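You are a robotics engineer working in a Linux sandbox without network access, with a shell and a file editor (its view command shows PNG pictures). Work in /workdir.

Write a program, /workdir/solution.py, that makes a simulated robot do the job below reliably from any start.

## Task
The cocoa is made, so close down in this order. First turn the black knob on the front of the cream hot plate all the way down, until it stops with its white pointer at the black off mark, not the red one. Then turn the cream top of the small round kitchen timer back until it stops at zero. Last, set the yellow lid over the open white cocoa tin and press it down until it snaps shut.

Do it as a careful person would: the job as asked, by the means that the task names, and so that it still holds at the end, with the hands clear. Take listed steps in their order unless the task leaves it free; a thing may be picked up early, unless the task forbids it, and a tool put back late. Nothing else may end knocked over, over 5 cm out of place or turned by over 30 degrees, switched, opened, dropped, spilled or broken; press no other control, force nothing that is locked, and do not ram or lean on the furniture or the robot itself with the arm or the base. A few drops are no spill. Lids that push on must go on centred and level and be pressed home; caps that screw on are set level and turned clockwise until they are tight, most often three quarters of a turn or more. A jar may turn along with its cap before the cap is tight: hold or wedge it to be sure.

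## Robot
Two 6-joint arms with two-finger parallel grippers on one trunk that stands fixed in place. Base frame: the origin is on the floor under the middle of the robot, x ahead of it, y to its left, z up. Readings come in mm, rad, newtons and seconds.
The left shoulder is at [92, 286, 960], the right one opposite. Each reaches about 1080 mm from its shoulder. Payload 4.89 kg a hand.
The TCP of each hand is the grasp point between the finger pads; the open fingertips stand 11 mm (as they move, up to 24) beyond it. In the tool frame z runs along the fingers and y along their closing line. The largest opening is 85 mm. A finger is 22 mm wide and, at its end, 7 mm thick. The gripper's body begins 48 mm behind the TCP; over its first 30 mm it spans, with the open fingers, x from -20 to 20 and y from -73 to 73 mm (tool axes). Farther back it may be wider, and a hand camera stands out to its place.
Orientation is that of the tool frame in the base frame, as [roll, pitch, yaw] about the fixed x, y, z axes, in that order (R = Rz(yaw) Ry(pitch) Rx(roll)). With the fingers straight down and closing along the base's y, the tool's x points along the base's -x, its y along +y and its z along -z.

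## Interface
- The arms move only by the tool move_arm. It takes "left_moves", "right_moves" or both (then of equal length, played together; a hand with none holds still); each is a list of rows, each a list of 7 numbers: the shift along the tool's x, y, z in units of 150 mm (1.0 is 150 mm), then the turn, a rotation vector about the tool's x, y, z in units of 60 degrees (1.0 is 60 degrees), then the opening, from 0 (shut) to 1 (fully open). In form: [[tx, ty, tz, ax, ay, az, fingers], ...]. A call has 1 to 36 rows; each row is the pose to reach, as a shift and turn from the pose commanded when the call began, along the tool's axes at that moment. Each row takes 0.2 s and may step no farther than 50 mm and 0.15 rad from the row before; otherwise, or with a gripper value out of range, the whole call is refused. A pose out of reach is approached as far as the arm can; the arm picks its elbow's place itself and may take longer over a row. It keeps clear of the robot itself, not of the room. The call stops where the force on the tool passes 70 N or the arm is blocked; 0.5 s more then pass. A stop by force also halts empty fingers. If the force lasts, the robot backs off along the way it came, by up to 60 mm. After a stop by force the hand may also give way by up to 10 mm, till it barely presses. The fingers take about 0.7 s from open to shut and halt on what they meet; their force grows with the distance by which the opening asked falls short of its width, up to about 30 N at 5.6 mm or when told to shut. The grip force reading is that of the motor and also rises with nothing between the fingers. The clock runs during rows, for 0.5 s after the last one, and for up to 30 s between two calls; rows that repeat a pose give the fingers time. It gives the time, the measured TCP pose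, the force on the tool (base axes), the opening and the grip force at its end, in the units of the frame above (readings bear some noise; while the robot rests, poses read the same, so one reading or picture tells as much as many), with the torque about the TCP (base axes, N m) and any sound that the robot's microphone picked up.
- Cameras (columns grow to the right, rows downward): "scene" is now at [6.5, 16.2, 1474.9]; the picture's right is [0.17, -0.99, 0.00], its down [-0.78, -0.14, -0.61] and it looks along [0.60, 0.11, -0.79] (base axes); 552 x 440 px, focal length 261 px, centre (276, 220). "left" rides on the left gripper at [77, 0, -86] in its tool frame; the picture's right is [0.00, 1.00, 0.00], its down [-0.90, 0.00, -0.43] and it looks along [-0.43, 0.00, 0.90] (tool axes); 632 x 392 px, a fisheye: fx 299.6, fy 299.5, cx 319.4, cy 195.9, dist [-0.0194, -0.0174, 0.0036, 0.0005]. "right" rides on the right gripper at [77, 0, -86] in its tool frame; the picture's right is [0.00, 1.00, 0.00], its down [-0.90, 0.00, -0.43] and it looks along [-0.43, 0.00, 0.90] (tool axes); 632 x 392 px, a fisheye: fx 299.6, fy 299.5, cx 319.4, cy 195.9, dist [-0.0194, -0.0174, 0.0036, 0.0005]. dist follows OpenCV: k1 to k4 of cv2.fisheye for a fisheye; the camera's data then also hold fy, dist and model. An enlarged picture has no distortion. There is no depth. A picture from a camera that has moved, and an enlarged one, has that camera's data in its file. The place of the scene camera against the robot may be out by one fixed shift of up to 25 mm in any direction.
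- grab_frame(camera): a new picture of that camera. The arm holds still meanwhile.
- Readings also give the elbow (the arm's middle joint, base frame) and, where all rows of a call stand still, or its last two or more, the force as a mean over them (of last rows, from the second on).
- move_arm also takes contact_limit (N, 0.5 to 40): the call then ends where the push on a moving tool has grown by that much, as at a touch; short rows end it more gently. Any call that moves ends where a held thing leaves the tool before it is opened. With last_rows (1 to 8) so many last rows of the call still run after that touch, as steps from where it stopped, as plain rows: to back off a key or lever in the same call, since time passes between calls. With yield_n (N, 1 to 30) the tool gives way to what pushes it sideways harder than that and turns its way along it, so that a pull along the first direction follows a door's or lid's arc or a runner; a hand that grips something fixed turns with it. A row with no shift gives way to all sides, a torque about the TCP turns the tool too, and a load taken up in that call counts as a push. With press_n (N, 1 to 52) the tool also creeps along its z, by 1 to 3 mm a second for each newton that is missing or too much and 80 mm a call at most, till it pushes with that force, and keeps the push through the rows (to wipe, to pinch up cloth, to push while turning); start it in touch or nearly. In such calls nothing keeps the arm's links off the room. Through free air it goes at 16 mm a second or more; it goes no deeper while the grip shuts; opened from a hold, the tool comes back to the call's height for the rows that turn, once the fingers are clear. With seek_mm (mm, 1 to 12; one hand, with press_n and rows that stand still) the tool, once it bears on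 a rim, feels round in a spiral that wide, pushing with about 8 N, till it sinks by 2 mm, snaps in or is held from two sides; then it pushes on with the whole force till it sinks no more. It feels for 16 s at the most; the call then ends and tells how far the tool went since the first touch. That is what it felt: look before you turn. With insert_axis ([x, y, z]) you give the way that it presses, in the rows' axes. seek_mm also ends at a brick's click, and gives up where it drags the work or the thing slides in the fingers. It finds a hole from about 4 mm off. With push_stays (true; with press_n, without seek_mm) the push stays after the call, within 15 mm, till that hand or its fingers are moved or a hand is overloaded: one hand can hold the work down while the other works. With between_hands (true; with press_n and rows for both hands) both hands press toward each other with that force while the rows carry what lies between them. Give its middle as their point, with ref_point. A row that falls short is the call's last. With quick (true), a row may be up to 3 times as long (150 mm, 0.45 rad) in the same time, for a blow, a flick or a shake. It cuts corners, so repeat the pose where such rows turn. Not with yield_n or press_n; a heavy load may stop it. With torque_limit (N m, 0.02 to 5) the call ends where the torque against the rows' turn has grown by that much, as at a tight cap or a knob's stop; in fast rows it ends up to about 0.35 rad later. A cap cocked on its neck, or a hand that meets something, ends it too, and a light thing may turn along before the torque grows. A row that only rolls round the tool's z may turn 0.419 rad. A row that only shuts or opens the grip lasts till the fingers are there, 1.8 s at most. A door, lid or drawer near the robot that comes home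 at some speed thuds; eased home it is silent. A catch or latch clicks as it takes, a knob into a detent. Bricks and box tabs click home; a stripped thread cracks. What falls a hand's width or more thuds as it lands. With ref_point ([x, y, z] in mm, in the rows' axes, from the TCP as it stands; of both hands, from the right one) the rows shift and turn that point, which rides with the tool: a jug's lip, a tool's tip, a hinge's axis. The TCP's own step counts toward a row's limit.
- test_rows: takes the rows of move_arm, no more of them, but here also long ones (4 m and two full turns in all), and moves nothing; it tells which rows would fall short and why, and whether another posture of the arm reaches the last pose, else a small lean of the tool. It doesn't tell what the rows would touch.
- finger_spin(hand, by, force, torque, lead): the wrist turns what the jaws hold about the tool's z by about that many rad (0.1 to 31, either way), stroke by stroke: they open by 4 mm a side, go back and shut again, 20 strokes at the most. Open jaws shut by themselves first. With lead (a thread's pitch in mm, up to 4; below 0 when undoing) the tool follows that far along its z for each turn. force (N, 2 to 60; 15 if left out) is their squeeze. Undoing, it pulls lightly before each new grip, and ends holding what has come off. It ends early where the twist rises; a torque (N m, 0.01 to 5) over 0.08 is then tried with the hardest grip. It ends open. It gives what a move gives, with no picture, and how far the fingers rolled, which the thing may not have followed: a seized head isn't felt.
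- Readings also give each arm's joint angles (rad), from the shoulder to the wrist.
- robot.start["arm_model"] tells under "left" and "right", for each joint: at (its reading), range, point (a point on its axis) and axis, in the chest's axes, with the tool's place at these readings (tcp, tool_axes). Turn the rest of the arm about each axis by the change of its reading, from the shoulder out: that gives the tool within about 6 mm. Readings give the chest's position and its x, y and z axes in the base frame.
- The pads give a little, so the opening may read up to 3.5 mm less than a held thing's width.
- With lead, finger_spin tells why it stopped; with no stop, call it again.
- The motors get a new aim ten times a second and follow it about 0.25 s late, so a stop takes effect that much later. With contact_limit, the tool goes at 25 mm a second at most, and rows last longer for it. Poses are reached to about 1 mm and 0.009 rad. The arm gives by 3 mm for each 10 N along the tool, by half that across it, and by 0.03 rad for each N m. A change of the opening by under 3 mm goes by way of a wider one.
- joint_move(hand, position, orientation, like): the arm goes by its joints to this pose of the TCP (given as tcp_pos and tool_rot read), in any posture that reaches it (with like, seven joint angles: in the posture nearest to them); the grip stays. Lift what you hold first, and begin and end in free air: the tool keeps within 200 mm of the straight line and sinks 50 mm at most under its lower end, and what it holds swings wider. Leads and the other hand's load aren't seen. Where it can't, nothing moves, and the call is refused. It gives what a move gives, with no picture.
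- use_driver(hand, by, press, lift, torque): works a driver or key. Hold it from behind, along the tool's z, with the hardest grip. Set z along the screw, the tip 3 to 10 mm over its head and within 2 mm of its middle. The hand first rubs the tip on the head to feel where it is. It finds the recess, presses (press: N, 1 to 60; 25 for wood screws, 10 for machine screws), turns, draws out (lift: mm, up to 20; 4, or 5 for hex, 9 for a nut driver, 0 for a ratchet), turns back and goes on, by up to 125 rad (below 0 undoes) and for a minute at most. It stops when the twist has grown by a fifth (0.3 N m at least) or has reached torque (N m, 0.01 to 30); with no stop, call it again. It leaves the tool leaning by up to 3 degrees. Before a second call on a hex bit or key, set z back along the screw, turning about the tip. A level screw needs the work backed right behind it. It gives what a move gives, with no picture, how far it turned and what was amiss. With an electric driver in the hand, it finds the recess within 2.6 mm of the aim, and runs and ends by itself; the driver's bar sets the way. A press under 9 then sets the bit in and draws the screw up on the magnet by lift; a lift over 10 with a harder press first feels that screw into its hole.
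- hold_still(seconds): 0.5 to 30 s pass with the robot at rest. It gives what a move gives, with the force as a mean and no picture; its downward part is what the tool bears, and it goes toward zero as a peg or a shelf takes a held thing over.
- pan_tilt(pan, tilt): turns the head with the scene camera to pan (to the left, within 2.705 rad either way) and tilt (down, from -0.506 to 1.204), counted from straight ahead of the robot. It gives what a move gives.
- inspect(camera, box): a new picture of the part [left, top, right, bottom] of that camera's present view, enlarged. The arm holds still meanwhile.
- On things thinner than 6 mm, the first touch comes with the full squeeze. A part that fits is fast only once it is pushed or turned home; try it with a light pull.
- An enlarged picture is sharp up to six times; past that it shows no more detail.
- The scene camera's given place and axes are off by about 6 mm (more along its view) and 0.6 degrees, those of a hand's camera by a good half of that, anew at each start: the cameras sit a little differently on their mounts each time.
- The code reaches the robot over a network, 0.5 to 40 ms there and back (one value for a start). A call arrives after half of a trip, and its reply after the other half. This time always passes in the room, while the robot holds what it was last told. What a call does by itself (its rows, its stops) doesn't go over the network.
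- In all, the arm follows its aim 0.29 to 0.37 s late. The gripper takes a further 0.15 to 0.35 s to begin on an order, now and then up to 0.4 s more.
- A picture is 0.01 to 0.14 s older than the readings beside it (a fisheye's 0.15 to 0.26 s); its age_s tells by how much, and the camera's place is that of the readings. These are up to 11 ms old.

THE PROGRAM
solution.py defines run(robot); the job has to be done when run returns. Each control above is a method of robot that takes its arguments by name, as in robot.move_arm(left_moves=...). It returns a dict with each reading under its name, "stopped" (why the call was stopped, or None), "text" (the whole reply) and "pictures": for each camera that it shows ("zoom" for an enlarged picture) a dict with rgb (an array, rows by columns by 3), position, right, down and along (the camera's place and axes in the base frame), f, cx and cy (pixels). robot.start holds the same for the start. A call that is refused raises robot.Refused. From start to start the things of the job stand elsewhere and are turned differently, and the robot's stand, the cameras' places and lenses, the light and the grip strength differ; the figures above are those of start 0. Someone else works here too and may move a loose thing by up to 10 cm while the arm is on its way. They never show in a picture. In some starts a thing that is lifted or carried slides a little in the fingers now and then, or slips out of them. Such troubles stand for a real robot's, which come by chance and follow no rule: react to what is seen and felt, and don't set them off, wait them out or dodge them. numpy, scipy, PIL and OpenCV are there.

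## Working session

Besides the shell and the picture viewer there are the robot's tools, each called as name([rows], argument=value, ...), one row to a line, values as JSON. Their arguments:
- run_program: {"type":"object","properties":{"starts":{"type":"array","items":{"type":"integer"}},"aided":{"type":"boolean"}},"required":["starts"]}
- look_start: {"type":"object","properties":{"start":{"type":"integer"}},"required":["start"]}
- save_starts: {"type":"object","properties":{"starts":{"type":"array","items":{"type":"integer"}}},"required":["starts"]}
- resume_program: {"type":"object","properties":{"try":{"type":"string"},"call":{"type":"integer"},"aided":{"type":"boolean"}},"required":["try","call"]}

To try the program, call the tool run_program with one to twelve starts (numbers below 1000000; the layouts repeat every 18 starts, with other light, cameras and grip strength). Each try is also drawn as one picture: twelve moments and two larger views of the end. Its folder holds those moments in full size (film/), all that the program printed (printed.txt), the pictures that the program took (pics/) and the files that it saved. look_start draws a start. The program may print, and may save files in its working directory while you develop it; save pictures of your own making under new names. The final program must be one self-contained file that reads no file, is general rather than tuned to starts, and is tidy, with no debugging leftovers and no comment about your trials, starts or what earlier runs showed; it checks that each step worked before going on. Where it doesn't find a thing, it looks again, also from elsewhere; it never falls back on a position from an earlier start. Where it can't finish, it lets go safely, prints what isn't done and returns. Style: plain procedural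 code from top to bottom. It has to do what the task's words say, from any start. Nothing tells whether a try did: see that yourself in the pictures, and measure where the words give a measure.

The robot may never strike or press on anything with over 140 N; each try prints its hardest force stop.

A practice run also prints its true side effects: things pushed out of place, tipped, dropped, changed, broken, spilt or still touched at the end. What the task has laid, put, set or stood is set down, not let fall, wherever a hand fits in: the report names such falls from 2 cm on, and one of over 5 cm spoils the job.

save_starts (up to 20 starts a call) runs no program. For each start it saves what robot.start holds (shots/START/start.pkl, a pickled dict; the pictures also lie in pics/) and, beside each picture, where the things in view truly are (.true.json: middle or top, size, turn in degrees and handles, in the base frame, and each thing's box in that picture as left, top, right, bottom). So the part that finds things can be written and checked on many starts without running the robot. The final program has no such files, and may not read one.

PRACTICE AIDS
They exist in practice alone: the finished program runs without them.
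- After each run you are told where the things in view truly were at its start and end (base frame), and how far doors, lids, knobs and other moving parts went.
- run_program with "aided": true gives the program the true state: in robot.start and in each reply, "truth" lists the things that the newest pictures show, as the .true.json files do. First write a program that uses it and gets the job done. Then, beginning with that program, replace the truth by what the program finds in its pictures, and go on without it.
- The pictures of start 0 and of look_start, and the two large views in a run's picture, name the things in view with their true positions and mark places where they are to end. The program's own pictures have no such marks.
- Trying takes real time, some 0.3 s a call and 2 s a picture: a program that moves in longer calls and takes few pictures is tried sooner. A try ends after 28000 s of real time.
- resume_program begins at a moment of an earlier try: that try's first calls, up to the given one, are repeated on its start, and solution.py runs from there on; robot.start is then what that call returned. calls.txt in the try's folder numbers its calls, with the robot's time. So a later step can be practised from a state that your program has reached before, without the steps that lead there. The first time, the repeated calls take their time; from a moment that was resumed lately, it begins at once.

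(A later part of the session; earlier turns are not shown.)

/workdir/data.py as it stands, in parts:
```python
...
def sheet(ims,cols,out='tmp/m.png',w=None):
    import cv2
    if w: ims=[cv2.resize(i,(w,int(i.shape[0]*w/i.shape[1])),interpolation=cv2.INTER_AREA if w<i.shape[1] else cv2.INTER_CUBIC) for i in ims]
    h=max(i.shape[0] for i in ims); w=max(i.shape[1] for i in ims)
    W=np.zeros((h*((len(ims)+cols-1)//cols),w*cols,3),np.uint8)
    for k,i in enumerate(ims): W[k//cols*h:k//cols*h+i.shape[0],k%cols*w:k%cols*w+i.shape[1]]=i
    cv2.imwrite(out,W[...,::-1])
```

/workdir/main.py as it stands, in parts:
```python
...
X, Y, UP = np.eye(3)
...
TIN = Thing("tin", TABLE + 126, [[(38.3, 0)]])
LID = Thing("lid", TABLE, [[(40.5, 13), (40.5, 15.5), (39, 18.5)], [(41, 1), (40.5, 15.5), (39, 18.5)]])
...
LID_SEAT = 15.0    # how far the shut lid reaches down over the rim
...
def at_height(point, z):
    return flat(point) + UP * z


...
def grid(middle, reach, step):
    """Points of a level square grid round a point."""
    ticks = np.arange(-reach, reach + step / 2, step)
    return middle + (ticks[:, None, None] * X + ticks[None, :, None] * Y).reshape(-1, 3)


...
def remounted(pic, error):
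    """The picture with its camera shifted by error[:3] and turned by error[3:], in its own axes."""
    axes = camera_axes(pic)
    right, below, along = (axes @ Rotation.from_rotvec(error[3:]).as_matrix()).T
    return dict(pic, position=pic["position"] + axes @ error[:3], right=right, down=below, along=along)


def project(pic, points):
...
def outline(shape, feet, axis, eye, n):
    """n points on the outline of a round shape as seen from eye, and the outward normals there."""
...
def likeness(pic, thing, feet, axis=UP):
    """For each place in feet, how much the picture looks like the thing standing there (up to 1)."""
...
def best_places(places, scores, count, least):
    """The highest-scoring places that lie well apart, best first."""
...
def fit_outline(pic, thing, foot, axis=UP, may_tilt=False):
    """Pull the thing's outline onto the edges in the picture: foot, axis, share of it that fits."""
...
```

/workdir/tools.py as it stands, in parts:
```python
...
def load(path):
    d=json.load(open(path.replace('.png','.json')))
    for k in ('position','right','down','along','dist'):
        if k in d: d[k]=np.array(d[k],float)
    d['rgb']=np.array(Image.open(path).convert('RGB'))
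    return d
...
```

```bash
cd /workdir && wc -l main.py && sed -n 1,420p main.py
```

```text
789 main.py
"""Close down after making cocoa: hot plate off, timer back to zero, lid onto the tin.

The head camera finds each thing roughly. A hand camera then fits the thing's outline, after its
own mounting error has been measured from several sides. The right hand works the knob and the
timer, the left hand the lid. Lengths are in mm and angles in degrees.
"""
from collections import namedtuple
from types import SimpleNamespace

import cv2
import numpy as np
from scipy.ndimage import gaussian_filter1d
from scipy.optimize import least_squares
from scipy.spatial.transform import Rotation

X, Y, UP = np.eye(3)
TABLE = 740.0     # height of the table top
HOVER = 885.0     # lowest TCP height at which the fingertips clear the things in front
TRAVEL = 1010.0   # TCP height for crossing the table

# A round thing: the height of its foot, and its shapes as (radius, height) along its axis.
# The first shape is the one that stands out by its colour; a second one gives more edges.
Thing = namedtuple("Thing", "name level shapes")
PLATE = Thing("hot plate", TABLE + 56, [[(51.5, 0), (51, 7)], [(61, -1), (51, 7)]])
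KNOB = Thing("knob", TABLE + 32, [[(13.4, 3.5), (13.4, 9.5), (12, 12.5)]])
TIMER = Thing("timer", TABLE, [[(32.2, 34), (32, 46), (30.2, 51), (27, 56), (20, 62)]])
TIN = Thing("tin", TABLE + 126, [[(38.3, 0)]])
LID = Thing("lid", TABLE, [[(40.5, 13), (40.5, 15.5), (39, 18.5)], [(41, 1), (40.5, 15.5), (39, 18.5)]])

KNOB_OUT = 114.0   # from the middle of the heating disc to the middle of the knob
LID_HEIGHT = 18.0
LID_SEAT = 15.0    # how far the shut lid reaches down over the rim


class Stuck(Exception):
    """A step cannot be finished."""


# ---------------------------------------------------------------- geometry

def dot(a, b):
    return np.sum(a * b, axis=-1, keepdims=True)


def unit(v):
    return v / np.sqrt(dot(v, v))


def flat(v):
    return v * [1, 1, 0]


def apart(a, b):
    """Distance between two points, seen from above."""
    return np.linalg.norm(flat(a - b), axis=-1)


def at_height(point, z):
    return flat(point) + UP * z


def bearing(v):
    return np.degrees(np.arctan2(v[1], v[0]))


def heading(degrees):
    """Level unit vectors with these bearings."""
    a = np.radians(degrees)
    return np.stack([np.cos(a), np.sin(a), 0 * a], axis=-1)


def ring(n):
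    return heading(np.arange(n) * 360 / n)


def wrap(degrees):
    return (degrees + 180) % 360 - 180


def turn(axis, degrees):
    return Rotation.from_rotvec(axis * np.radians(degrees)).as_matrix()


def down(yaw):
    """Tool axes with the fingers straight down; at yaw 0 the camera is on the robot's side."""
    return turn(UP, yaw) @ np.diag([-1.0, 1.0, -1.0])


def ramp(x, zero, one):
    return np.clip((x - zero) / (one - zero), 0, 1)


def grid(middle, reach, step):
    """Points of a level square grid round a point."""
    ticks = np.arange(-reach, reach + step / 2, step)
    return middle + (ticks[:, None, None] * X + ticks[None, :, None] * Y).reshape(-1, 3)


# ---------------------------------------------------------------- pictures

def camera_axes(pic):
    return np.array([pic["right"], pic["down"], pic["along"]]).T


def remounted(pic, error):
    """The picture with its camera shifted by error[:3] and turned by error[3:], in its own axes."""
    axes = camera_axes(pic)
    right, below, along = (axes @ Rotation.from_rotvec(error[3:]).as_matrix()).T
    return dict(pic, position=pic["position"] + axes @ error[:3], right=right, down=below, along=along)


def project(pic, points):
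    x, y, z = np.moveaxis((points - pic["position"]) @ camera_axes(pic), -1, 0)
    if pic.get("model") == "fisheye":
        r = np.maximum(np.hypot(x, y), 1e-9)
        angle = np.arctan2(r, z)
        scale = angle * np.polyval([*pic["dist"][::-1], 1], angle ** 2) / r
    else:
        scale = 1 / np.maximum(z, 1e-3)
    return np.stack([pic["cx"] + pic["f"] * x * scale, pic["cy"] + pic.get("fy", pic["f"]) * y * scale], axis=-1)


def sample(pic, image, points):
    """Values of an image of this picture at a 2-D array of points in the room."""
    return cv2.remap(image, project(pic, points).astype(np.float32), None, cv2.INTER_LINEAR)


def tones(pic):
    """Log colours, and for each pixel how free of colour and how yellow it is (0 to 1)."""
    rgb = pic["rgb"].astype(np.float32) + 10
    r, g, b = np.moveaxis(rgb, -1, 0)
    return SimpleNamespace(colour=np.log(rgb), red=np.log(r), blue=np.log(b),
                           plain=ramp(np.log(r / b), 0.45, 0.25),
                           yellow=ramp((g - 0.4 * r - 0.6 * b) / g, 0.03, 0.25))


def outline(shape, feet, axis, eye, n):
    """n points on the outline of a round shape as seen from eye, and the outward normals there."""
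    radius, height = np.array(shape).T
    feet = feet[..., None, :]
    view = unit(feet + axis * height.mean() - eye)
    side = unit(np.cross(view, axis + [1e-3, 1e-3, 0]))
    normals = across = ring(n)[:, :1] * side + ring(n)[:, 1:2] * np.cross(side, view)
    for _ in range(3):
        rise = dot(normals, axis)
        outward = normals - rise * axis
        widest = np.argmax(np.sqrt(dot(outward, outward)) * radius + rise * height, axis=-1)[..., None]
        points = feet + unit(outward) * radius[widest] + axis * height[widest]
        normals = unit(across - view * dot(across, points - eye) / dot(view, points - eye))
    return points, normals


def likeness(pic, thing, feet, axis=UP):
    """For each place in feet, how much the picture looks like the thing standing there (up to 1)."""
    tone = tones(pic)
    rim, out = outline(thing.shapes[0], feet, axis, pic["position"], 24)
    middle = rim.mean(axis=1, keepdims=True)
    inside = np.concatenate([middle + (rim - middle) * part for part in (0.3, 0.6, 0.85)], axis=1)
    if thing is LID:
        return sample(pic, tone.yellow, inside).mean(1) - sample(pic, tone.yellow, rim + 7 * out).mean(1)
    plain = sample(pic, tone.plain, inside).mean(1)
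    shades = sample(pic, tone.blue, inside)
    shade = np.median(shades, axis=1, keepdims=True)
    if thing is TIN:
        change = sample(pic, tone.colour, rim + 7 * out) - sample(pic, tone.colour, rim - 7 * out)
        return plain * ramp(np.linalg.norm(change, axis=-1), 0.1, 0.35).mean(1) ** 2
    if thing is TIMER:
        darker = ramp(shade - sample(pic, tone.blue, rim + 5 * out), 0.05, 0.4)
        return (plain - 2 * shades.std(1)) * darker.mean(1) ** 3
    around = rim + out * (22 if thing is PLATE else 4)
    cream = sample(pic, tone.plain, around) * ramp(sample(pic, tone.blue, around) - shade, 0.3, 0.8)
    if thing is PLATE:
        return (plain - shades.std(1)) * cream.mean(1) ** 2
    return plain * (2 * cream.mean(1) - ramp(shades - shade, 0.2, 0.6).mean(1))


def label_likeness(pic, mouths):
    """How much the wall under each of these tin mouths looks like the white label, from the side."""
    tone = tones(pic)
    front = unit(flat(pic["position"] - mouths))[:, None]

    def wall(image, angles, depths, radius=39):
        angle, depth = (m.reshape(-1, 1) for m in np.meshgrid(np.radians(angles), depths))
        outward = np.cos(angle) * front + np.sin(angle) * np.cross(front, UP)
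        return sample(pic, image, mouths[:, None] + radius * outward - UP * depth)

    angles, depths = [-55, -25, 0, 25, 55], [31, 51, 71, 91, 111]
    label = wall(tone.blue, angles, depths)
    white = np.percentile(label, 65, axis=1, keepdims=True)
    mouth = np.median(sample(pic, tone.blue, mouths[:, None] + 28 * ring(12)), axis=1)
    score = ramp(white[:, 0] - mouth, -0.1, 0.2) * wall(tone.plain, angles, depths).mean(1)
    score *= ramp(label - white, -0.8, -0.3).mean(1)
    for border in ((angles, [6]), (angles, [126], 50), ([-90], depths, 48), ([90], depths, 48)):
        score *= 0.2 + 0.8 * ramp(white - wall(tone.blue, *border), 0.1, 0.5).mean(1)
    return score


def best_places(places, scores, count, least):
    """The highest-scoring places that lie well apart, best first."""
    found = []
    while len(found) < count and scores.max() > least:
        found.append(places[scores.argmax()])
        scores = np.where(apart(places, found[-1]) > 80, scores, 0)
    return found


def edge_strengths(pic, thing, foot, axis, steps):
    """Outline points, their normals, and how strong an edge lies at each step along each normal."""
    tone = tones(pic)
    image = tone.yellow if thing is LID else -tone.red if thing in (KNOB, PLATE) else tone.blue
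    points, normals = np.hstack([outline(shape, foot, axis, pic["position"], 90) for shape in thing.shapes])
    across = sample(pic, image, points[:, None] + normals[:, None] * steps[:, None])
    order = 2 if thing is TIN else 1  # the tin's rim is a bright line; other outlines are steps
    return points, normals, -gaussian_filter1d(across, 6, order=order) * 10 ** order


def fit_outline(pic, thing, foot, axis=UP, may_tilt=False):
    """Pull the thing's outline onto the edges in the picture: foot, axis, share of it that fits."""
    steps = np.arange(-120, 121) / 10
    sight = foot + axis * mid_height(thing) - pic["position"]
    side = unit(np.cross(sight, UP + 1e-3 * X))
    shifts = grid(np.zeros(3), 6, 0.5)[:, :2] @ [side, unit(np.cross(side, sight))]
    shifts = (shifts + np.linspace(-0.08, 0.08, 13)[:, None, None] * sight).reshape(-1, 3)
    _, normals, edge = edge_strengths(pic, thing, foot, axis, steps)
    columns = np.clip(np.round(10 * shifts @ normals.T).astype(int) + 120, 0, 240)
    votes = np.clip(edge, 0, 0.3)[np.arange(len(edge)), columns].sum(1)
    foot = foot + shifts[votes.argmax()]

    stiffness = np.array([0.02] * 3 + [3 if may_tilt else 1000] * 3)
    for reach in (2.5, 2, 1.5):
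        points, normals, edge = edge_strengths(pic, thing, foot, axis, steps)
        edge *= np.abs(steps) <= reach
        seen = edge.max(1) > 0.06
        offsets = steps[edge.argmax(1)][seen]
        slopes = np.hstack([normals, np.cross(points - foot, normals)])[seen]
        change = least_squares(lambda x: np.r_[slopes @ x - offsets, stiffness * x], np.zeros(6),
                               loss="cauchy", f_scale=0.4).x
        foot, axis = foot + change[:3], Rotation.from_rotvec(change[3:]).apply(axis)
    fits = np.abs(slopes @ change - offsets) < np.clip(0.004 * np.linalg.norm(sight), 0.7, 1.2)
    return foot, axis, fits.sum() / len(points)


def mid_height(thing):
    return np.mean([height for _, height in thing.shapes[0]])


def locate(pic, thing, places, axis=UP):
    """The foot of the thing, which stands near one of these places, or None if it is not seen."""
    eye, lift = pic["position"], axis * mid_height(thing)
    for place in best_places(places, likeness(pic, thing, places, axis), 3, 0.3):
        foot, _, fitting = fit_outline(pic, thing, place, axis)
        sight = foot + lift - eye
        stretch = (thing.level + lift[2] - eye[2]) / sight[2]
        if fitting > 0.5 and abs(stretch - 1) < 0.12:
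            return eye + sight * stretch - lift
    return None


def mounting_error(views, level):
    """Camera error that makes all views (picture, point) show one point at this height, or None."""
    def misses(x):
        rows = [x[:6] / [2.5, 2.5, 5, 0.005, 0.005, 0.005]]
        for pic, point in views:
            true = remounted(pic, x[:6])
            sight = camera_axes(true) @ camera_axes(pic).T @ (point - pic["position"])
            miss = true["position"] + sight - [x[6], x[7], level]
            in_depth = dot(miss, unit(sight)) * unit(sight)
            rows.append((miss - in_depth) / 0.3 + in_depth / 1.5)
        return np.concatenate(rows)

    best = least_squares(misses, np.r_[np.zeros(6), views[-1][1][:2]], x_scale="jac")
    return best.x[:6] if np.abs(best.fun[6:]).max() < 4 else None


# ---------------------------------------------------------------- moving

def new_arm(robot, side):
    base = np.array(robot.start["arm_model"][side]["point"][0], dtype=float)
    return SimpleNamespace(robot=robot, side=side, base=base, reply=robot.start,
                           mount=np.zeros(6), sounds=[], lid_from=None)


def reading(arm, name):
    return np.array(arm.reply[f"{arm.side}_{name}"], dtype=float)


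def pose(arm):
    return reading(arm, "tcp_pos"), Rotation.from_euler("xyz", reading(arm, "tool_rot")).as_matrix()


def follow(arm, poses, opening, **options):
    """One call through these poses; False if it was stopped on the way."""
    here, axes = pose(arm)
    rows = [[*((place - here) @ axes / 150).tolist(),
             *(Rotation.from_matrix(axes.T @ tool).as_rotvec(degrees=True) / 60).tolist(), opening]
            for place, tool in poses]
    arm.reply = arm.robot.move_arm(**{f"{arm.side}_moves": rows}, **options)
    if arm.reply.get("heard"):
        arm.sounds.append(str(arm.reply["heard"]))
    return not arm.reply["stopped"]


def stay(arm, opening, rows=1, **options):
    """Stand still, to work the fingers or to press."""
    return follow(arm, [pose(arm)] * rows, opening, **options)


def slide(arm, place, tool, opening, step=40.0, **options):
    """Go straight to a pose in rows of this length; False if stopped on the way."""
    here, axes = pose(arm)
    spin = Rotation.from_matrix(tool @ axes.T).as_rotvec()
    count = int(max(np.linalg.norm(place - here) / step, np.linalg.norm(spin) / 0.13)) + 1
    poses = [(here + (place - here) * part, Rotation.from_rotvec(spin * part).as_matrix() @ axes)
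             for part in np.arange(1, count + 1) / count]
    return all(follow(arm, poses[first:first + 30], opening, **options) for first in range(0, count, 30))


def move(arm, place, tool, opening, step=40.0, within=6.0):
    """Go to a pose through free air, correcting until the hand is this near to it."""
    for _ in range(4):
        if slide(arm, place, tool, opening, step) and np.linalg.norm(pose(arm)[0] - place) < within:
            return
        if arm.reply["stopped"] and arm.lid_from is None:
            break
    if np.linalg.norm(pose(arm)[0] - place) > 6:
        raise Stuck(f"the {arm.side} hand could not get to {np.round(place)}")


def easy_yaw(arm, place):
    """The yaw that leaves the wrist in the middle of its range when the hand is over this place."""
    return bearing(place - arm.base) + 15 * np.sign(arm.base[1])


def present_yaw(arm):
    place, axes = pose(arm)
    middle = easy_yaw(arm, place)
    return middle + wrap(bearing(axes[:, 1]) - 90 - middle)


def hover(arm, place, yaw, opening=1.0):
    """Bring the hand to a place, fingers down, crossing high if it is not already near."""
    here, axes = pose(arm)
    far = apart(here, place) > 120
    height = max(here[2], place[2], TRAVEL if far else HOVER)
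    if here[2] < height - 30:
        move(arm, at_height(here, height), axes, opening)
    start = present_yaw(arm)
    if abs(yaw - start) > 150:
        move(arm, at_height((here + place) / 2, height), down((start + yaw) / 2), opening)
    if far and height > place[2] + 30:
        move(arm, at_height(place, height), down(yaw), opening)
    move(arm, place, down(yaw), opening)


def park(arm):
    """Out to the side, clear of the table's things and of the head camera's view."""
    hover(arm, np.array([480, 520 * np.sign(arm.base[1]), 1100]), 0)


# ---------------------------------------------------------------- finding things

def look(arm):
    arm.reply = arm.robot.hold_still(seconds=0.5)
    return remounted(arm.robot.grab_frame(camera=arm.side)["pictures"][arm.side], arm.mount)


def look_closer(arm, pic, point, half):
    """An enlarged picture of the part of pic within this many pixels of the point."""
    height, width = pic["rgb"].shape[:2]
    u, v = np.clip(project(pic, point), half, [width - half, height - half]).astype(int).tolist()
    reply = arm.robot.inspect(camera=arm.side, box=[u - half, v - half, u + half, v + half])
    return remounted(reply["pictures"]["zoom"], arm.mount)


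def see(pic, thing, guess, reach=120):
    return locate(pic, thing, grid(at_height(guess, thing.level), reach, 4))


def guesses(arm, thing):
    """Likely places of the thing: as the head sees it, then as the hand sees it from high up."""
    places = grid(np.array([750, 75, thing.level]), 520, 6.5)
    places = places[(places[:, 0] > 280) & (apart(places, arm.base) < (1300 if thing is PLATE else 950))]
    for pan in (5, -10):
        park(arm)
        arm.robot.pan_tilt(pan=float(np.radians(pan)), tilt=0.85)
        pic = arm.robot.grab_frame(camera="scene")["pictures"]["scene"]
        scores = likeness(pic, thing, places)
        if thing is TIN:
            scores *= label_likeness(pic, places)
        yield from best_places(places, scores, 2, 0.2)
    for x in (420, 640):
        hover(arm, np.array([x, 150 * np.sign(arm.base[1]), 1150]), 0)
        yield from best_places(places, likeness(look(arm), thing, places), 2, 0.4)


def find(arm, thing, last_seen=None):
    """Bring the hand over a thing that stands on the table, and return the place of its foot."""
    def look_from_above(guess):
        hover(arm, at_height(guess, TRAVEL), easy_yaw(arm, guess))
        return see(look(arm), thing, guess)

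    foot = None if last_seen is None else look_from_above(last_seen)
    if foot is not None:
        return foot
    for guess in guesses(arm, thing):
        foot = look_from_above(guess)
        if foot is not None:
            return foot
    raise Stuck(f"the {thing.name} is nowhere to be seen")


def calibrate(arm, thing):
    """Find the thing and measure the hand camera's mounting error by viewing it from four sides."""
    foot = None
    low = max(HOVER, thing.level + 45)
    for _ in range(4):
        foot = find(arm, thing, foot)
        views = []
        for side, shift, rise in ((-135, 55, 50), (-45, 0, 0), (45, 55, 50), (135, 0, 0)):
            yaw = easy_yaw(arm, foot) + side
```

```bash
cd /workdir && sed -n 420,1000p main.py
```

```text
            yaw = easy_yaw(arm, foot) + side
            hover(arm, at_height(foot + shift * heading(yaw), low + rise), yaw)
            pic = look(arm)
            seen = see(pic, thing, foot, 20)
            if seen is not None:
                views.append((pic, fit_outline(pic, thing, seen)[0] + UP * mid_height(thing)))
        error = mounting_error(views, thing.level + mid_height(thing)) if len(views) == 4 else None
        if error is not None:
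            arm.mount = error
            return foot
    raise Stuck(f"the views of the {thing.name} do not agree")


# ---------------------------------------------------------------- the hot plate

def knob_pose(knob, facing, swing, back):
    """Tool pose that leans in to the knob from above, swung clockwise about the knob's axis."""
    swung = turn(-facing, swing)
    tool = swung @ turn(np.cross(facing, UP), -35) @ down(bearing(-facing))
    return knob - swung @ (6 * UP) - tool[:, 2] * (22 + back), tool


def see_knob(pic, guess):
    """Middle of the knob and the way that the hot plate faces, or None."""
    disc = see(pic, PLATE, guess)
    if disc is None:
        return None
    places = grid(at_height(disc, KNOB.level), KNOB_OUT + 15, 2)
    places = places[(np.abs(apart(places, disc) - KNOB_OUT) < 15) & (places[:, 0] < disc[0] - 70)]
    knob = locate(pic, KNOB, places, unit(flat(pic["position"] - disc)))
    if knob is None:
        return None
    facing = unit(flat(knob - disc))
    knob = locate(pic, KNOB, knob[None], facing)
    return None if knob is None else (knob, facing)


def face_knob(arm):
    """Find the hot plate and bring the hand in front of its knob: knob, facing, last picture."""
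    for guess in guesses(arm, PLATE):
        facing = -X
        knob = at_height(guess + KNOB_OUT * facing, KNOB.level)
        hover(arm, knob_pose(knob, facing, 0, 300)[0], 0)
        for back in (260, 170, 80):
            move(arm, *knob_pose(knob, facing, 0, back), 1.0)
            pic = look(arm)
            seen = see_knob(pic, knob - KNOB_OUT * facing)
            if seen is None:
                move(arm, *knob_pose(knob, facing, 0, 300), 1.0)
                break
            knob, facing = seen
        else:
            return knob, facing, pic
    raise Stuck("the hot plate's knob is nowhere to be seen")


def turn_to_off(arm, pic, knob, facing):
    """Clockwise angle from the white pointer to the black mark that does not pass the red one."""
    zoom = look_closer(arm, pic, knob, 75)
    rgb = zoom["rgb"].astype(np.float32)
    clock = np.arange(0, 360, 0.5)
    spokes = np.array([turn(-facing, angle) @ UP for angle in clock])
    face = knob + 12 * facing + spokes[:, None] * np.arange(6, 11, 0.5)[:, None]
    white = sample(zoom, rgb.min(axis=2), face).mean(1)
    on_pointer = white > (white.max() + np.median(white)) / 2
    pointer = bearing(heading(clock[on_pointer]).mean(0))

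    def redness(angle):
        sideways = turn(-facing, angle) @ UP
        patch = knob - 14 * facing + np.arange(20, 38, 0.3)[:, None, None] * sideways \
            + np.arange(-6, 6, 0.3)[:, None] * UP
        return np.percentile(sample(zoom, rgb[..., 0] - rgb[..., 1], patch), 95)

    black, red = sorted((90, 270), key=redness)
    if on_pointer.mean() > 0.12 or redness(red) < redness(black) + 15:
        raise Stuck("the knob's pointer or marks cannot be made out")
    return (black - red) % 360 - (pointer - red) % 360


def twist_knob(arm, knob, facing, angle):
    """Turn the knob in short strokes, with a grip so light that it slips at the stop."""
    way = np.sign(angle)
    start = 2 - 14 * way
    move(arm, *knob_pose(knob, facing, start, 40), 0.5, within=0.8)
    if slide(arm, *knob_pose(knob, facing, start, 0), 0.5, step=5, contact_limit=6):
        count = int(np.ceil(abs(angle) / 28))
        for _ in range(count):
            move(arm, *knob_pose(knob, facing, start, 0), 0.45, within=0.8)
            stay(arm, 0.28)
            swings = start + np.minimum(np.arange(2, 36, 2), abs(angle) / count) * way
            follow(arm, [knob_pose(knob, facing, swing, 0) for swing in swings], 0.28)
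            stay(arm, 0.45)
    place, tool = pose(arm)
    move(arm, place - 40 * tool[:, 2], tool, 0.45)


def turn_off_hot_plate(arm):
    knob, facing, pic = face_knob(arm)
    before = None
    for _ in range(6):
        left = turn_to_off(arm, pic, knob, facing)
        if before is not None and (abs(left) < 1.5 or abs(left) < 6 and abs(left - before) < 1):
            move(arm, *knob_pose(knob, facing, 0, 300), 1.0)
            return
        twist_knob(arm, knob, facing, left + 12 * np.sign(left))
        before = left
        move(arm, *knob_pose(knob, facing, 0, 80), 1.0)
        pic = look(arm)
        seen = see_knob(pic, knob - KNOB_OUT * facing)
        if seen is None:
            move(arm, *knob_pose(knob, facing, 0, 300), 1.0)
            knob, facing, pic = face_knob(arm)
        else:
            knob, facing = seen
    raise Stuck("the knob's pointer does not get to the off mark")


# ---------------------------------------------------------------- the timer

def read_timer(arm, foot):
    """Angle from the 0 of the scale to the red mark, viewed all round; None if it is not clear."""
    clock = np.arange(0, 360, 0.25)
    ink, red = np.zeros(len(clock)), np.zeros(len(clock))
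    for side in (135, 45, -45, -135):
        yaw = easy_yaw(arm, foot) + side
        hover(arm, at_height(foot - 50 * heading(yaw), HOVER), yaw)
        pic = look(arm)
        seen = see(pic, TIMER, foot, 12)
        if seen is None or apart(seen, foot) > 4:
            return None
        zoom = look_closer(arm, pic, seen + 40 * UP, 62)
        near = np.abs(wrap(clock - yaw - 180)) < 46
        wall = fit_outline(zoom, TIMER, seen)[0] + 31.5 * heading(clock[near])[:, None]
        r, g, _ = np.moveaxis(zoom["rgb"].astype(np.float32) + 10, -1, 0)
        numerals = sample(zoom, g, wall + np.arange(41.5, 46, 0.25)[:, None] * UP)
        paper = cv2.dilate(numerals.max(1), np.ones((41, 1)))
        ink[near] = ramp(numerals / paper, 0.7, 0.4).max(1)
        red[near] = sample(zoom, ramp(r / g, 2.0, 2.8), wall + np.arange(22, 29, 0.5)[:, None] * UP).mean(1)

    # The scale has a narrow 0, wide numerals at 10, 20, 40 and 50 minutes, and none at 30.
    printed = np.abs(wrap(clock)) < 3.75
    for minutes in (10, 20, 40, 50):
        printed |= np.abs(wrap(clock - 6 * minutes)) < 7.5
    match = [np.corrcoef(ink, np.roll(printed, shift))[0, 1] for shift in range(len(clock))]
    red = gaussian_filter1d(red, 8, mode="wrap")
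    if not (np.max(match) > 0.75 and red.max() > 0.2):
        return None
    return (clock[red.argmax()] - clock[np.argmax(match)] + 4) % 360 - 4


def twist_timer(arm, foot, angle):
    """Turn the top back, pressing down so that the table holds the timer's base."""
    yaw = easy_yaw(arm, foot) - angle / 2
    hover(arm, at_height(foot, HOVER), yaw)
    move(arm, foot + 95 * UP, down(yaw), 1.0, within=0.8)
    seen = see(look(arm), TIMER, foot, 12)
    if seen is not None and apart(seen, foot) < 4 \
            and slide(arm, seen + 57 * UP, down(yaw), 1.0, step=5, contact_limit=6):
        stay(arm, 0.0)
        if abs(reading(arm, "width") - 62) < 5:
            press = float(min(12, 0.6 * reading(arm, "grip_force")))
            stay(arm, 0.0, rows=6, press_n=press)
            place, tool = pose(arm)
            follow(arm, [(place, turn(UP, part) @ tool) for part in np.linspace(0, angle, 36)], 0.0, press_n=press)
        stay(arm, 1.0)
    place, tool = pose(arm)
    move(arm, at_height(place, HOVER), tool, 1.0)


def zero_timer(arm, foot):
    turned = False
    for _ in range(8):
        foot = find(arm, TIMER, foot)
        left = read_timer(arm, foot)
        if left is None:
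            continue
        if turned and left < 2:
            return
        twist_timer(arm, foot, min(left + 4, 120))
        turned = True
    raise Stuck("the timer's scale does not show zero")


# ---------------------------------------------------------------- the lid

def see_held_lid(arm, pic):
    """Foot of the lid in tool axes and the lid's tilt from level; None if it is not in the hand."""
    place, tool = pose(arm)
    offsets = grid(np.zeros(3), 16, 2)[:, [0, 2, 1]] + 15 * UP
    feet = place + offsets @ tool.T
    scores = likeness(pic, LID, feet, -tool[:, 2])
    if scores.max() < 0.6 or reading(arm, "width") < 70:
        return None
    foot, axis, _ = fit_outline(pic, LID, feet[scores.argmax()], -tool[:, 2], may_tilt=True)
    return (foot - place) @ tool, np.degrees(np.arccos(min(1, -axis @ tool[:, 2])))


def roomy_yaw(arm, lid, tin):
    """A yaw for gripping the lid that keeps the camera and the knuckles away from the tin."""
    yaws = easy_yaw(arm, lid) + np.arange(-130, 131, 10)
    room = [min(apart(lid + down(yaw) @ part, tin) for part in (95 * X, 65 * Y, -65 * Y)) for yaw in yaws]
    return yaws[np.argmax(np.minimum(room, 130) - 0.01 * np.abs(yaws - yaws.mean()))]


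def pick_lid(arm, lid, tin):
    """Grip the lid round its skirt and lift it; False if that did not work."""
    yaw = roomy_yaw(arm, lid, tin)
    hover(arm, at_height(lid, HOVER), yaw)
    for height in (HOVER, TABLE + 45):
        move(arm, at_height(lid, height), down(yaw), 1.0, step=25, within=0.8)
        seen = see(look(arm), LID, lid, 12)
        if seen is None or apart(seen, lid) > 6:
            return False
        lid = seen

    # The open fingers barely pass the skirt, so feel for a yaw at which they do.
    for twist in (0, 11, 5.5, 17, -5.5):
        tool = down(yaw + twist)
        move(arm, lid + 35 * UP, tool, 1.0, within=0.7)
        if slide(arm, lid + 15 * UP, tool, 1.0, step=1.5, contact_limit=4):
            break
    if pose(arm)[0][2] > TABLE + 28:
        return False
    stay(arm, 0.0)
    arm.lid_from = pose(arm)
    move(arm, at_height(lid, TIN.level + 75), tool, 0.0, step=25)
    return True


def put_lid_back(arm):
    """Set the lid down where it was picked up, if it is still in the hand, and open the hand."""
    if arm.lid_from is not None and reading(arm, "width") > 70:
        place, tool = arm.lid_from
        hover(arm, at_height(place, TIN.level + 75), bearing(tool[:, 1]) - 90, 0.0)
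        move(arm, place + 35 * UP, tool, 0.0, step=25)
        slide(arm, place - 15 * UP, tool, 0.0, step=2, contact_limit=6)
    release(arm)


def release(arm):
    stay(arm, 1.0)
    arm.lid_from = None
    place, tool = pose(arm)
    slide(arm, place - 30 * tool[:, 2], tool, 1.0, step=5)


def hook_pose(tin, tool, held, beyond, depth, tilt):
    """Pose with the lid tilted and its low edge this far beyond and below the far side of the rim."""
    tilted = tool @ turn(X, tilt)
    return tin + tool[:, 1] * (39 + beyond) - UP * depth - tilted @ (held + 39 * Y), tilted


def set_lid(arm, tin):
    """Hook the held lid over the rim of the tin and level it; False if it is not sitting there."""
    yaw = easy_yaw(arm, tin)
    tool = down(yaw)
    for _ in range(3):
        hover(arm, tin + 55 * heading(yaw) + 95 * UP, yaw, 0.0)
        pic = look(arm)
        seen, held = see(pic, TIN, tin), see_held_lid(arm, pic)
        if seen is None or held is None:
            return False
        tin, shift = seen, apart(seen, tin)
        if shift < 10:
            break

    way = np.array([(4, -5, 9), (4, 4, 9), (-3.5, 4, 9), (-6, 7, 0), (-6, 10, 0)])
    move(arm, *hook_pose(tin, tool, held[0], 4, -25, 9), 0.0, step=20)
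    for _ in range(2):
        move(arm, *hook_pose(tin, tool, held[0], *way[0]), 0.0, step=10, within=0.7)
        before, held = held, see_held_lid(arm, look(arm))
        if held is None or held[1] > 6:
            return False
        if np.linalg.norm(held[0] - before[0]) < 1:
            break
    steps = np.concatenate([np.linspace(a, b, n + 1)[1:] for a, b, n in zip(way, way[1:], (6, 8, 14, 4))])
    follow(arm, [hook_pose(tin, tool, held[0], *step) for step in steps], 0.0, contact_limit=4)
    return lid_depth(arm) > 7


def lid_depth(arm):
    """How far the held lid, if it is level, reaches below the height of the tin's rim."""
    held = see_held_lid(arm, look(arm))
    place, tool = pose(arm)
    if held is None or held[1] > 5 or tool[2, 2] > -0.998:
        return 0
    return TIN.level - (place + tool @ held[0])[2]


def snapped(arm):
    return any("snap" in sound for sound in arm.sounds)


def see_lid_on_tin(arm, tin):
    """Foot of the lid if it lies level at the height of the tin's mouth, else None."""
    hover(arm, at_height(tin, TIN.level + 70), present_yaw(arm))
    pic = look(arm)
    feet = grid(tin - LID_SEAT * UP, 40, 3)
    scores = likeness(pic, LID, feet)
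    foot, axis, fitting = fit_outline(pic, LID, feet[scores.argmax()], may_tilt=True)
    sits = scores.max() > 0.6 and fitting > 0.5 and abs(foot[2] - feet[0, 2]) < 6 and axis[2] > 0.99
    return foot if sits else None


def press_with_fingertips(arm, foot):
    """Press the middle of the lid down with the shut hand, harder and harder until it snaps."""
    tool = pose(arm)[1]
    touch = at_height(foot, TIN.level - LID_SEAT + LID_HEIGHT + 24)
    move(arm, touch + 20 * UP, tool, 0.2, within=1.0)
    slide(arm, touch - 6 * UP, tool, 0.2, step=2, contact_limit=4)
    for force in (20, 32, 45):
        if not snapped(arm):
            stay(arm, 0.2, rows=8, press_n=force)
    move(arm, touch + 40 * UP, tool, 0.2, step=10)


def close_tin(arm):
    tin = calibrate(arm, TIN)
    lid = None
    for _ in range(8):
        tin = find(arm, TIN, tin)
        lid = find(arm, LID, lid)
        if not pick_lid(arm, lid, tin):
            continue
        arm.sounds.clear()
        if set_lid(arm, tin):
            stay(arm, 0.0, rows=8, press_n=15)
            borne = reading(arm, "contact_force")[2] > 5
            if snapped(arm) or borne and abs(lid_depth(arm) - LID_SEAT) < 4:
                break
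        put_lid_back(arm)
    else:
        raise Stuck("the lid could not be set on the tin")

    tin = at_height(pose(arm)[0], TIN.level)
    release(arm)
    foot = see_lid_on_tin(arm, tin)
    if foot is not None and not snapped(arm):
        press_with_fingertips(arm, foot)
        foot = see_lid_on_tin(arm, tin)
    if foot is None:
        raise Stuck("the lid does not sit level on the tin")
    if not snapped(arm):
        raise Stuck("the lid is on the tin but did not snap shut")


# ---------------------------------------------------------------- the job

def run(robot):
    left, right = new_arm(robot, "left"), new_arm(robot, "right")
    to_do = ["turn the hot plate off", "turn the timer back to zero", "snap the lid onto the tin"]
    try:
        park(left)
        timer = calibrate(right, TIMER)
        turn_off_hot_plate(right)
        print("Done:", to_do.pop(0))
        zero_timer(right, timer)
        print("Done:", to_do.pop(0))
        park(right)
        close_tin(left)
        print("Done:", to_do.pop(0))
        park(left)
    except (Stuck, robot.Refused) as trouble:
        print(f"Stopped because {trouble}. Not done: {'; '.join(to_do) or 'clear the hands'}.")
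        for arm in (right, left):
            try:
                put_lid_back(arm)
                park(arm)
            except (Stuck, robot.Refused) as trouble:
                print(f"The {arm.side} hand is not clear: {trouble}.")
```

```bash
cd /workdir && ls && cat t2.py t4.py data.py tools.py && ls runs
```

```text
aided1.py
aided2.py
c1.py
c2.py
c3.py
c4.py
c5.py
c6.py
cache.py
data.py
kin.py
lib0.py
main.py
mont.py
pics
runs
shots
solution.py
start0
t1.py
t2.py
t3.py
t4.py
t5.py
tmp
tools.py
vis.py
from main import *
import pickle,time,sys
np.set_printoptions(precision=1,suppress=True,linewidth=220)
D=pickle.load(open('tmp/D.pkl','rb')); CR=pickle.load(open('tmp/calR.pkl','rb')); CL=pickle.load(open('tmp/calL.pkl','rb'))
NM={LID.name:'lid',TIMER.name:'dial',TIN.name:'cocoa tin',PLATE.name:'electric hot plate'}
def tr(e,th): return at_height(np.array(e['true'][NM[th.name]]['centre']),th.level)
rng=np.random.default_rng(0)
for th,tags,C in ((TIMER,('timA','timC'),CR),(TIN,('tinA','held2'),CL),(LID,('lidA','lidC','lidD'),CL),(PLATE,('knobA','knobB','knobC','knobD'),CR)):
    for tag in tags:
        R=[]
        for s,d in D.items():
            p=remounted(d[tag]['pic'],C[s]); c=tr(d[tag],th)
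            places=grid(c+flat(rng.uniform(-60,60,3)),120,4); sc=likeness(p,th,places); dist=apart(places,c)
            f=locate(p,th,places)
            if f is None: print('MISS',s,tag,sc[dist<10].max()); continue
            g,_,q=fit_outline(p,th,f); v=unit(flat(c-p['position']))
            R.append([(f-c)@v,(f-c)@np.cross(v,UP),np.linalg.norm(g-p['position'])/np.linalg.norm(f-p['position'])*100-100,q*100,sc[dist<10].max()*100,sc[dist>30].max()*100])
        R=np.array(R); print(th.name,tag,R.mean(0),R.std(0),'min',R.min(0)[2:5],'max',R.max(0)[[2,5]])
import main
from main import *
import pickle
np.set_printoptions(precision=1,suppress=True,linewidth=220)
D=pickle.load(open('tmp/D.pkl','rb')); CR=pickle.load(open('tmp/calR.pkl','rb')); CL=pickle.load(open('tmp/calL.pkl','rb'))
for tag,z in (('knobA',None),('knobB',None),('knobC','knobZ'),('knobD','knobZ2')):
    R=[]
    for s,d in D.items():
        p=remounted(d[tag]['pic'],CR[s]); k=np.array(d[tag]['true']['hot plate dial']['centre'])
        r=see_knob(p,k+[130,20,0])
        if r is None: print('MISS',s,tag); continue
        a=0
        if z:
            main.look_closer=lambda *a: remounted(d[z]['pic'],CR[s])
            a=turn_to_off(None,p,*r)-(d[tag]['true']['hot plate dial']['now']+170)
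        g,_,q=fit_outline(p,KNOB,r[0],r[1])
        R.append([*(r[0]-k)[:2],bearing(-r[1]),a,np.linalg.norm(g-p['position'])/np.linalg.norm(r[0]-p['position'])*100-100,q*100])
    R=np.array(R); print(tag,R.mean(0),R.std(0),R.min(0),R.max(0))
for tag in ('held1','held2','held3','set'):
    R=[]
    for s,d in D.items():
        arm=SimpleNamespace(side='left',reply=d[tag]['read']); p=remounted(d[tag]['pic'],CL[s])
        h=see_held_lid(arm,p); pl,tool=pose(arm); t=d[tag]['true']['lid']
        if h is None: print('MISS',s,tag); continue
        R.append([*(h[0]-[0,0,9]-(np.array(t['centre'])-pl)@tool),h[1]])
    R=np.array(R); print(tag,R.mean(0),R.std(0),R.min(0),R.max(0))
R=[]
for s,d in D.items():
    p=remounted(d['done']['pic'],CL[s]); t=d['done']['true']
    main.hover=lambda *a:0; main.present_yaw=lambda *a:0; main.look=lambda a:p
    f=see_lid_on_tin(None,at_height(np.array(t['cocoa tin']['centre']),866)); print(s,None if f is None else f+[0,0,9]-t['lid']['centre'],t['lid']['centre'][2],t['lid']['tilt'],end='; ')
print()
import pickle,glob,numpy as np
def logs():
    out={}
    for f in sorted(glob.glob('runs/011_*/log.pkl')+glob.glob('runs/016_*/log.pkl')):
        out[int(f.split('start')[1].split('/')[0])]=f
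    return out
def get(f,tag):
    return [e for e in pickle.load(open(f,'rb')) if e['tag']==tag]
def T(e,n):
    x=[t for t in e['truth'] if t['name']==n]
    return x[0] if x else None
def sheet(ims,cols,out='tmp/m.png',w=None):
    import cv2
    if w: ims=[cv2.resize(i,(w,int(i.shape[0]*w/i.shape[1])),interpolation=cv2.INTER_AREA if w<i.shape[1] else cv2.INTER_CUBIC) for i in ims]
    h=max(i.shape[0] for i in ims); w=max(i.shape[1] for i in ims)
    W=np.zeros((h*((len(ims)+cols-1)//cols),w*cols,3),np.uint8)
    for k,i in enumerate(ims): W[k//cols*h:k//cols*h+i.shape[0],k%cols*w:k%cols*w+i.shape[1]]=i
    cv2.imwrite(out,W[...,::-1])
import json, numpy as np, cv2
from PIL import Image
def load(path):
    d=json.load(open(path.replace('.png','.json')))
    for k in ('position','right','down','along','dist'):
        if k in d: d[k]=np.array(d[k],float)
    d['rgb']=np.array(Image.open(path).convert('RGB'))
    return d
def rays(pic, uv):
    uv=np.atleast_2d(np.array(uv,float))
    x=(uv[:,0]-pic['cx'])/pic['f']; y=(uv[:,1]-pic['cy'])/pic.get('fy',pic['f'])
    if pic.get('model')=='fisheye':
        td=np.hypot(x,y); t=td.copy(); k=pic['dist']
        for _ in range(10): t=td/(1+k[0]*t**2+k[1]*t**4+k[2]*t**6+k[3]*t**8)
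        s=np.sin(t)/np.maximum(td,1e-9); x,y,z=x*s,y*s,np.cos(t)
    else: z=np.ones_like(x)
    d=x[:,None]*pic['right']+y[:,None]*pic['down']+z[:,None]*pic['along']
    return d/np.linalg.norm(d,axis=1)[:,None]
def onz(pic,uv,z):
    d=rays(pic,uv); return pic['position']+d*((z-pic['position'][2])/d[:,2])[:,None]
002_start1
003_start0
004_start0
005_start0
006_start1
007_start1
008_start1
009_start1
010_start1
011_start11
011_start15
011_start3
012_start3
013_start1
014_start3
015_start3
016_start20
016_start22
016_start23
016_start24
016_start25
016_start26
016_start27
016_start28
016_start30
016_start31
016_start32
016_start34
017_start23
017_start28
```

```bash
cd /workdir && time python t2.py && time python t4.py
```

```text
timer timA [-0.1 -0.3  0.  98.6 69.1 31.5] [ 0.5  0.5  0.1  2.1  5.5 20.7] min [-0.3 92.2 60.6] max [ 0.2 64.6]
timer timC [-0.2  0.1 -0.  95.9 74.8 14.3] [0.5 0.5 0.2 5.1 6.3 8.4] min [-0.3 81.1 58. ] max [ 0.5 32.7]
tin tinA [ 0.2 -0.3  0.1 94.7 97.9 55.6] [ 0.7  0.6  0.1  2.7  2.4 13.1] min [-0.1 90.  93.1] max [ 0.3 89.2]
MISS 3 held2 0.95381266
tin held2 [ 0.  -0.5  0.  97.3 96.1 57.6] [ 0.7  0.6  0.1  1.9  5.5 13.5] min [-0.1 92.2 81.8] max [ 0.2 78.3]
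lid lidA [ 0.5  0.5 -0.9 76.3 94.8 34.4] [0.9 0.7 0.7 4.1 8.2 1.4] min [-2.6 68.9 69.3] max [-0.1 37.6]
lid lidC [  0.7  -0.5  -1.7  83.  100.   34.9] [0.7 0.7 0.3 4.1 0.1 1.1] min [-2.2 74.4 99.7] max [-1.2 37.8]
lid lidD [ 0.4 -0.6 -0.8 82.1 99.8 37.7] [0.8 0.7 0.3 5.7 0.5 1.7] min [-1.4 65.  98.2] max [-0.2 38.8]
hot plate knobA [-2.   0.1  2.2 77.6 90.9 56.9] [1.4 0.7 0.8 6.  0.8 1.8] min [ 0.4 67.8 89.6] max [ 3.5 59.9]
hot plate knobB [-2.5 -0.6  2.9 83.3 77.3 55.9] [1.8 0.7 0.9 2.6 5.  5.9] min [ 1.2 78.9 65. ] max [ 4.9 65.8]
hot plate knobC [-2.8  0.6  2.8 79.1 82.1 60.9] [1.9 0.7 1.  6.8 2.2 3.9] min [ 1.2 68.3 77.2] max [ 4.8 67.4]
hot plate knobD [-3.5 -0.1  3.1 80.1 79.5 56.3] [1.6 0.7 0.9 4.  4.3 3.4] min [ 1.7 71.7 65.3] max [ 5.6 61.1]
knobA [ 2.2 -0.2  0.1  0.   0.6 74.7] [0.6 0.6 0.2 0.  1.1 4.5] [ 1.2 -1.3 -0.4  0.  -1.  64.4] [ 3.4  0.7  0.4  0.   3.9 84.4]
knobB [ 1.6 -0.1 -0.3  0.   0.9 93.6] [0.5 0.6 0.3 0.  0.7 2.9] [ 0.7 -1.1 -0.8  0.  -0.2 85.6] [ 2.5  0.7  0.2  0.   2.3 95.6]
knobC [ 1.3 -0.2  0.2 -3.   0.7 90.9] [0.4 0.5 0.2 0.4 0.8 4.2] [ 0.7 -1.2 -0.3 -3.8 -0.2 78.9] [ 2.2  0.5  0.5 -2.2  2.5 95.6]
knobD [ 1.1  0.1  0.  -4.6  0.8 90.7] [0.6 0.7 0.2 0.6 0.8 4.9] [-0.2 -1.1 -0.4 -6.  -0.1 82.2] [ 2.1  1.2  0.4 -3.8  2.6 98.9]
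held1 [ 0.2  0.8 -0.2  0.8] [0.6 0.7 0.6 0.3] [-1.  -0.2 -1.   0.2] [1.2 1.9 1.1 1.4]
held2 [ 0.2  0.7 -0.3  0.9] [0.8 0.8 0.3 0.6] [-1.2 -0.8 -0.6  0. ] [1.5 2.  0.4 2. ]
held3 [ 0.2  0.8 -0.3  1.2] [0.7 0.6 0.4 0.6] [-1.  -0.3 -0.9  0.3] [1.7 1.8 0.7 2.4]
set [-0.2  0.6 -0.2  1. ] [0.7 0.8 0.7 0.4] [-1.2 -0.9 -1.2  0.4] [1.7 2.1 1.5 2. ]
11 None 868.0 13; 15 None 860.0 0; 3 None 870.0 9; 20 [1.  0.6 1.1] 860.0 0; 22 [-0.6  0.1  0.9] 860.0 0; 23 [-0.8  0.5 -2. ] 860.0 0; 24 None 870.0 17; 25 [ 0.  -0.4  0.4] 860.0 0; 26 [0.4 0.3 0.7] 860.0 0; 27 None 860.0 0; 28 [1.4 1.1 0.1] 861.0 0; 30 [ 0.4  0.4 -0.1] 860.0 0; 31 [0.4 1.4 0.7] 860.0 0; 32 [1.  1.4 0.6] 860.0 0; 34 [0.2 1.  0.4] 860.0 0; 
real	0m44.080s
user	1m2.177s
sys	0m4.513s

real	0m20.451s
user	0m38.091s
sys	0m1.319s
```

```bash
cd /workdir && cat > t6.py <<'E'
import main
from main import *
import pickle
from data import sheet
np.set_printoptions(precision=2,suppress=True,linewidth=220)
D=pickle.load(open('tmp/D.pkl','rb')); CR=pickle.load(open('tmp/calR.pkl','rb')); CL=pickle.load(open('tmp/calL.pkl','rb'))
ims=[]
def draw(p,th,foot,axis,col,im=None):
    im=cv2.resize(p['rgb'],None,fx=2,fy=2,interpolation=cv2.INTER_CUBIC) if im is None else im
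    for sh in th.shapes:
        pts,_=outline(sh,foot,axis,p['position'],60)
        for u,v in project(p,pts): cv2.circle(im,(int(2*u+1),int(2*v+1)),1,col,-1)
    return im
for s in (15,27):
    d=D[s]; p=remounted(d['done']['pic'],CL[s]); t=d['done']['true']
    tin=at_height(np.array(t['cocoa tin']['centre']),866)
    feet = grid(tin - LID_SEAT * UP, 40, 3); scores = likeness(p, LID, feet)
    foot, axis, fitting = fit_outline(p, LID, feet[scores.argmax()], may_tilt=True)
    print(s,scores.max(),feet[scores.argmax()]-tin,foot-tin,axis,fitting)
    im=draw(p,LID,feet[scores.argmax()],UP,(0,0,255)); ims.append(draw(p,LID,foot,axis,(255,0,0),im))
d=D[3]; p=remounted(d['held2']['pic'],CL[3]); c=at_height(np.array(d['held2']['true']['cocoa tin']['centre']),866)
places=grid(c,120,4); sc=likeness(p,TIN,places)
for pl in best_places(places,sc,3,.3):
    foot,axis,f=fit_outline(p,TIN,pl); print(pl-c,foot-c,f)
    im=draw(p,TIN,pl,UP,(0,0,255)); ims.append(draw(p,TIN,foot,axis,(255,0,0),im)); break
sheet(ims,2,w=900)
E
python t6.py
```

```text
15 0.9999176 [  2.  -1. -15.] [  0.92   1.46 -13.68] [-0.14  0.    0.99] 0.95
27 0.9999541 [  2.  -4. -15.] [  2.06   0.43 -14.64] [-0.15 -0.01  0.99] 0.9222222222222223
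[-4.  4.  0.] [ 1.03 -0.39 -0.01] 0.9888888888888889
```

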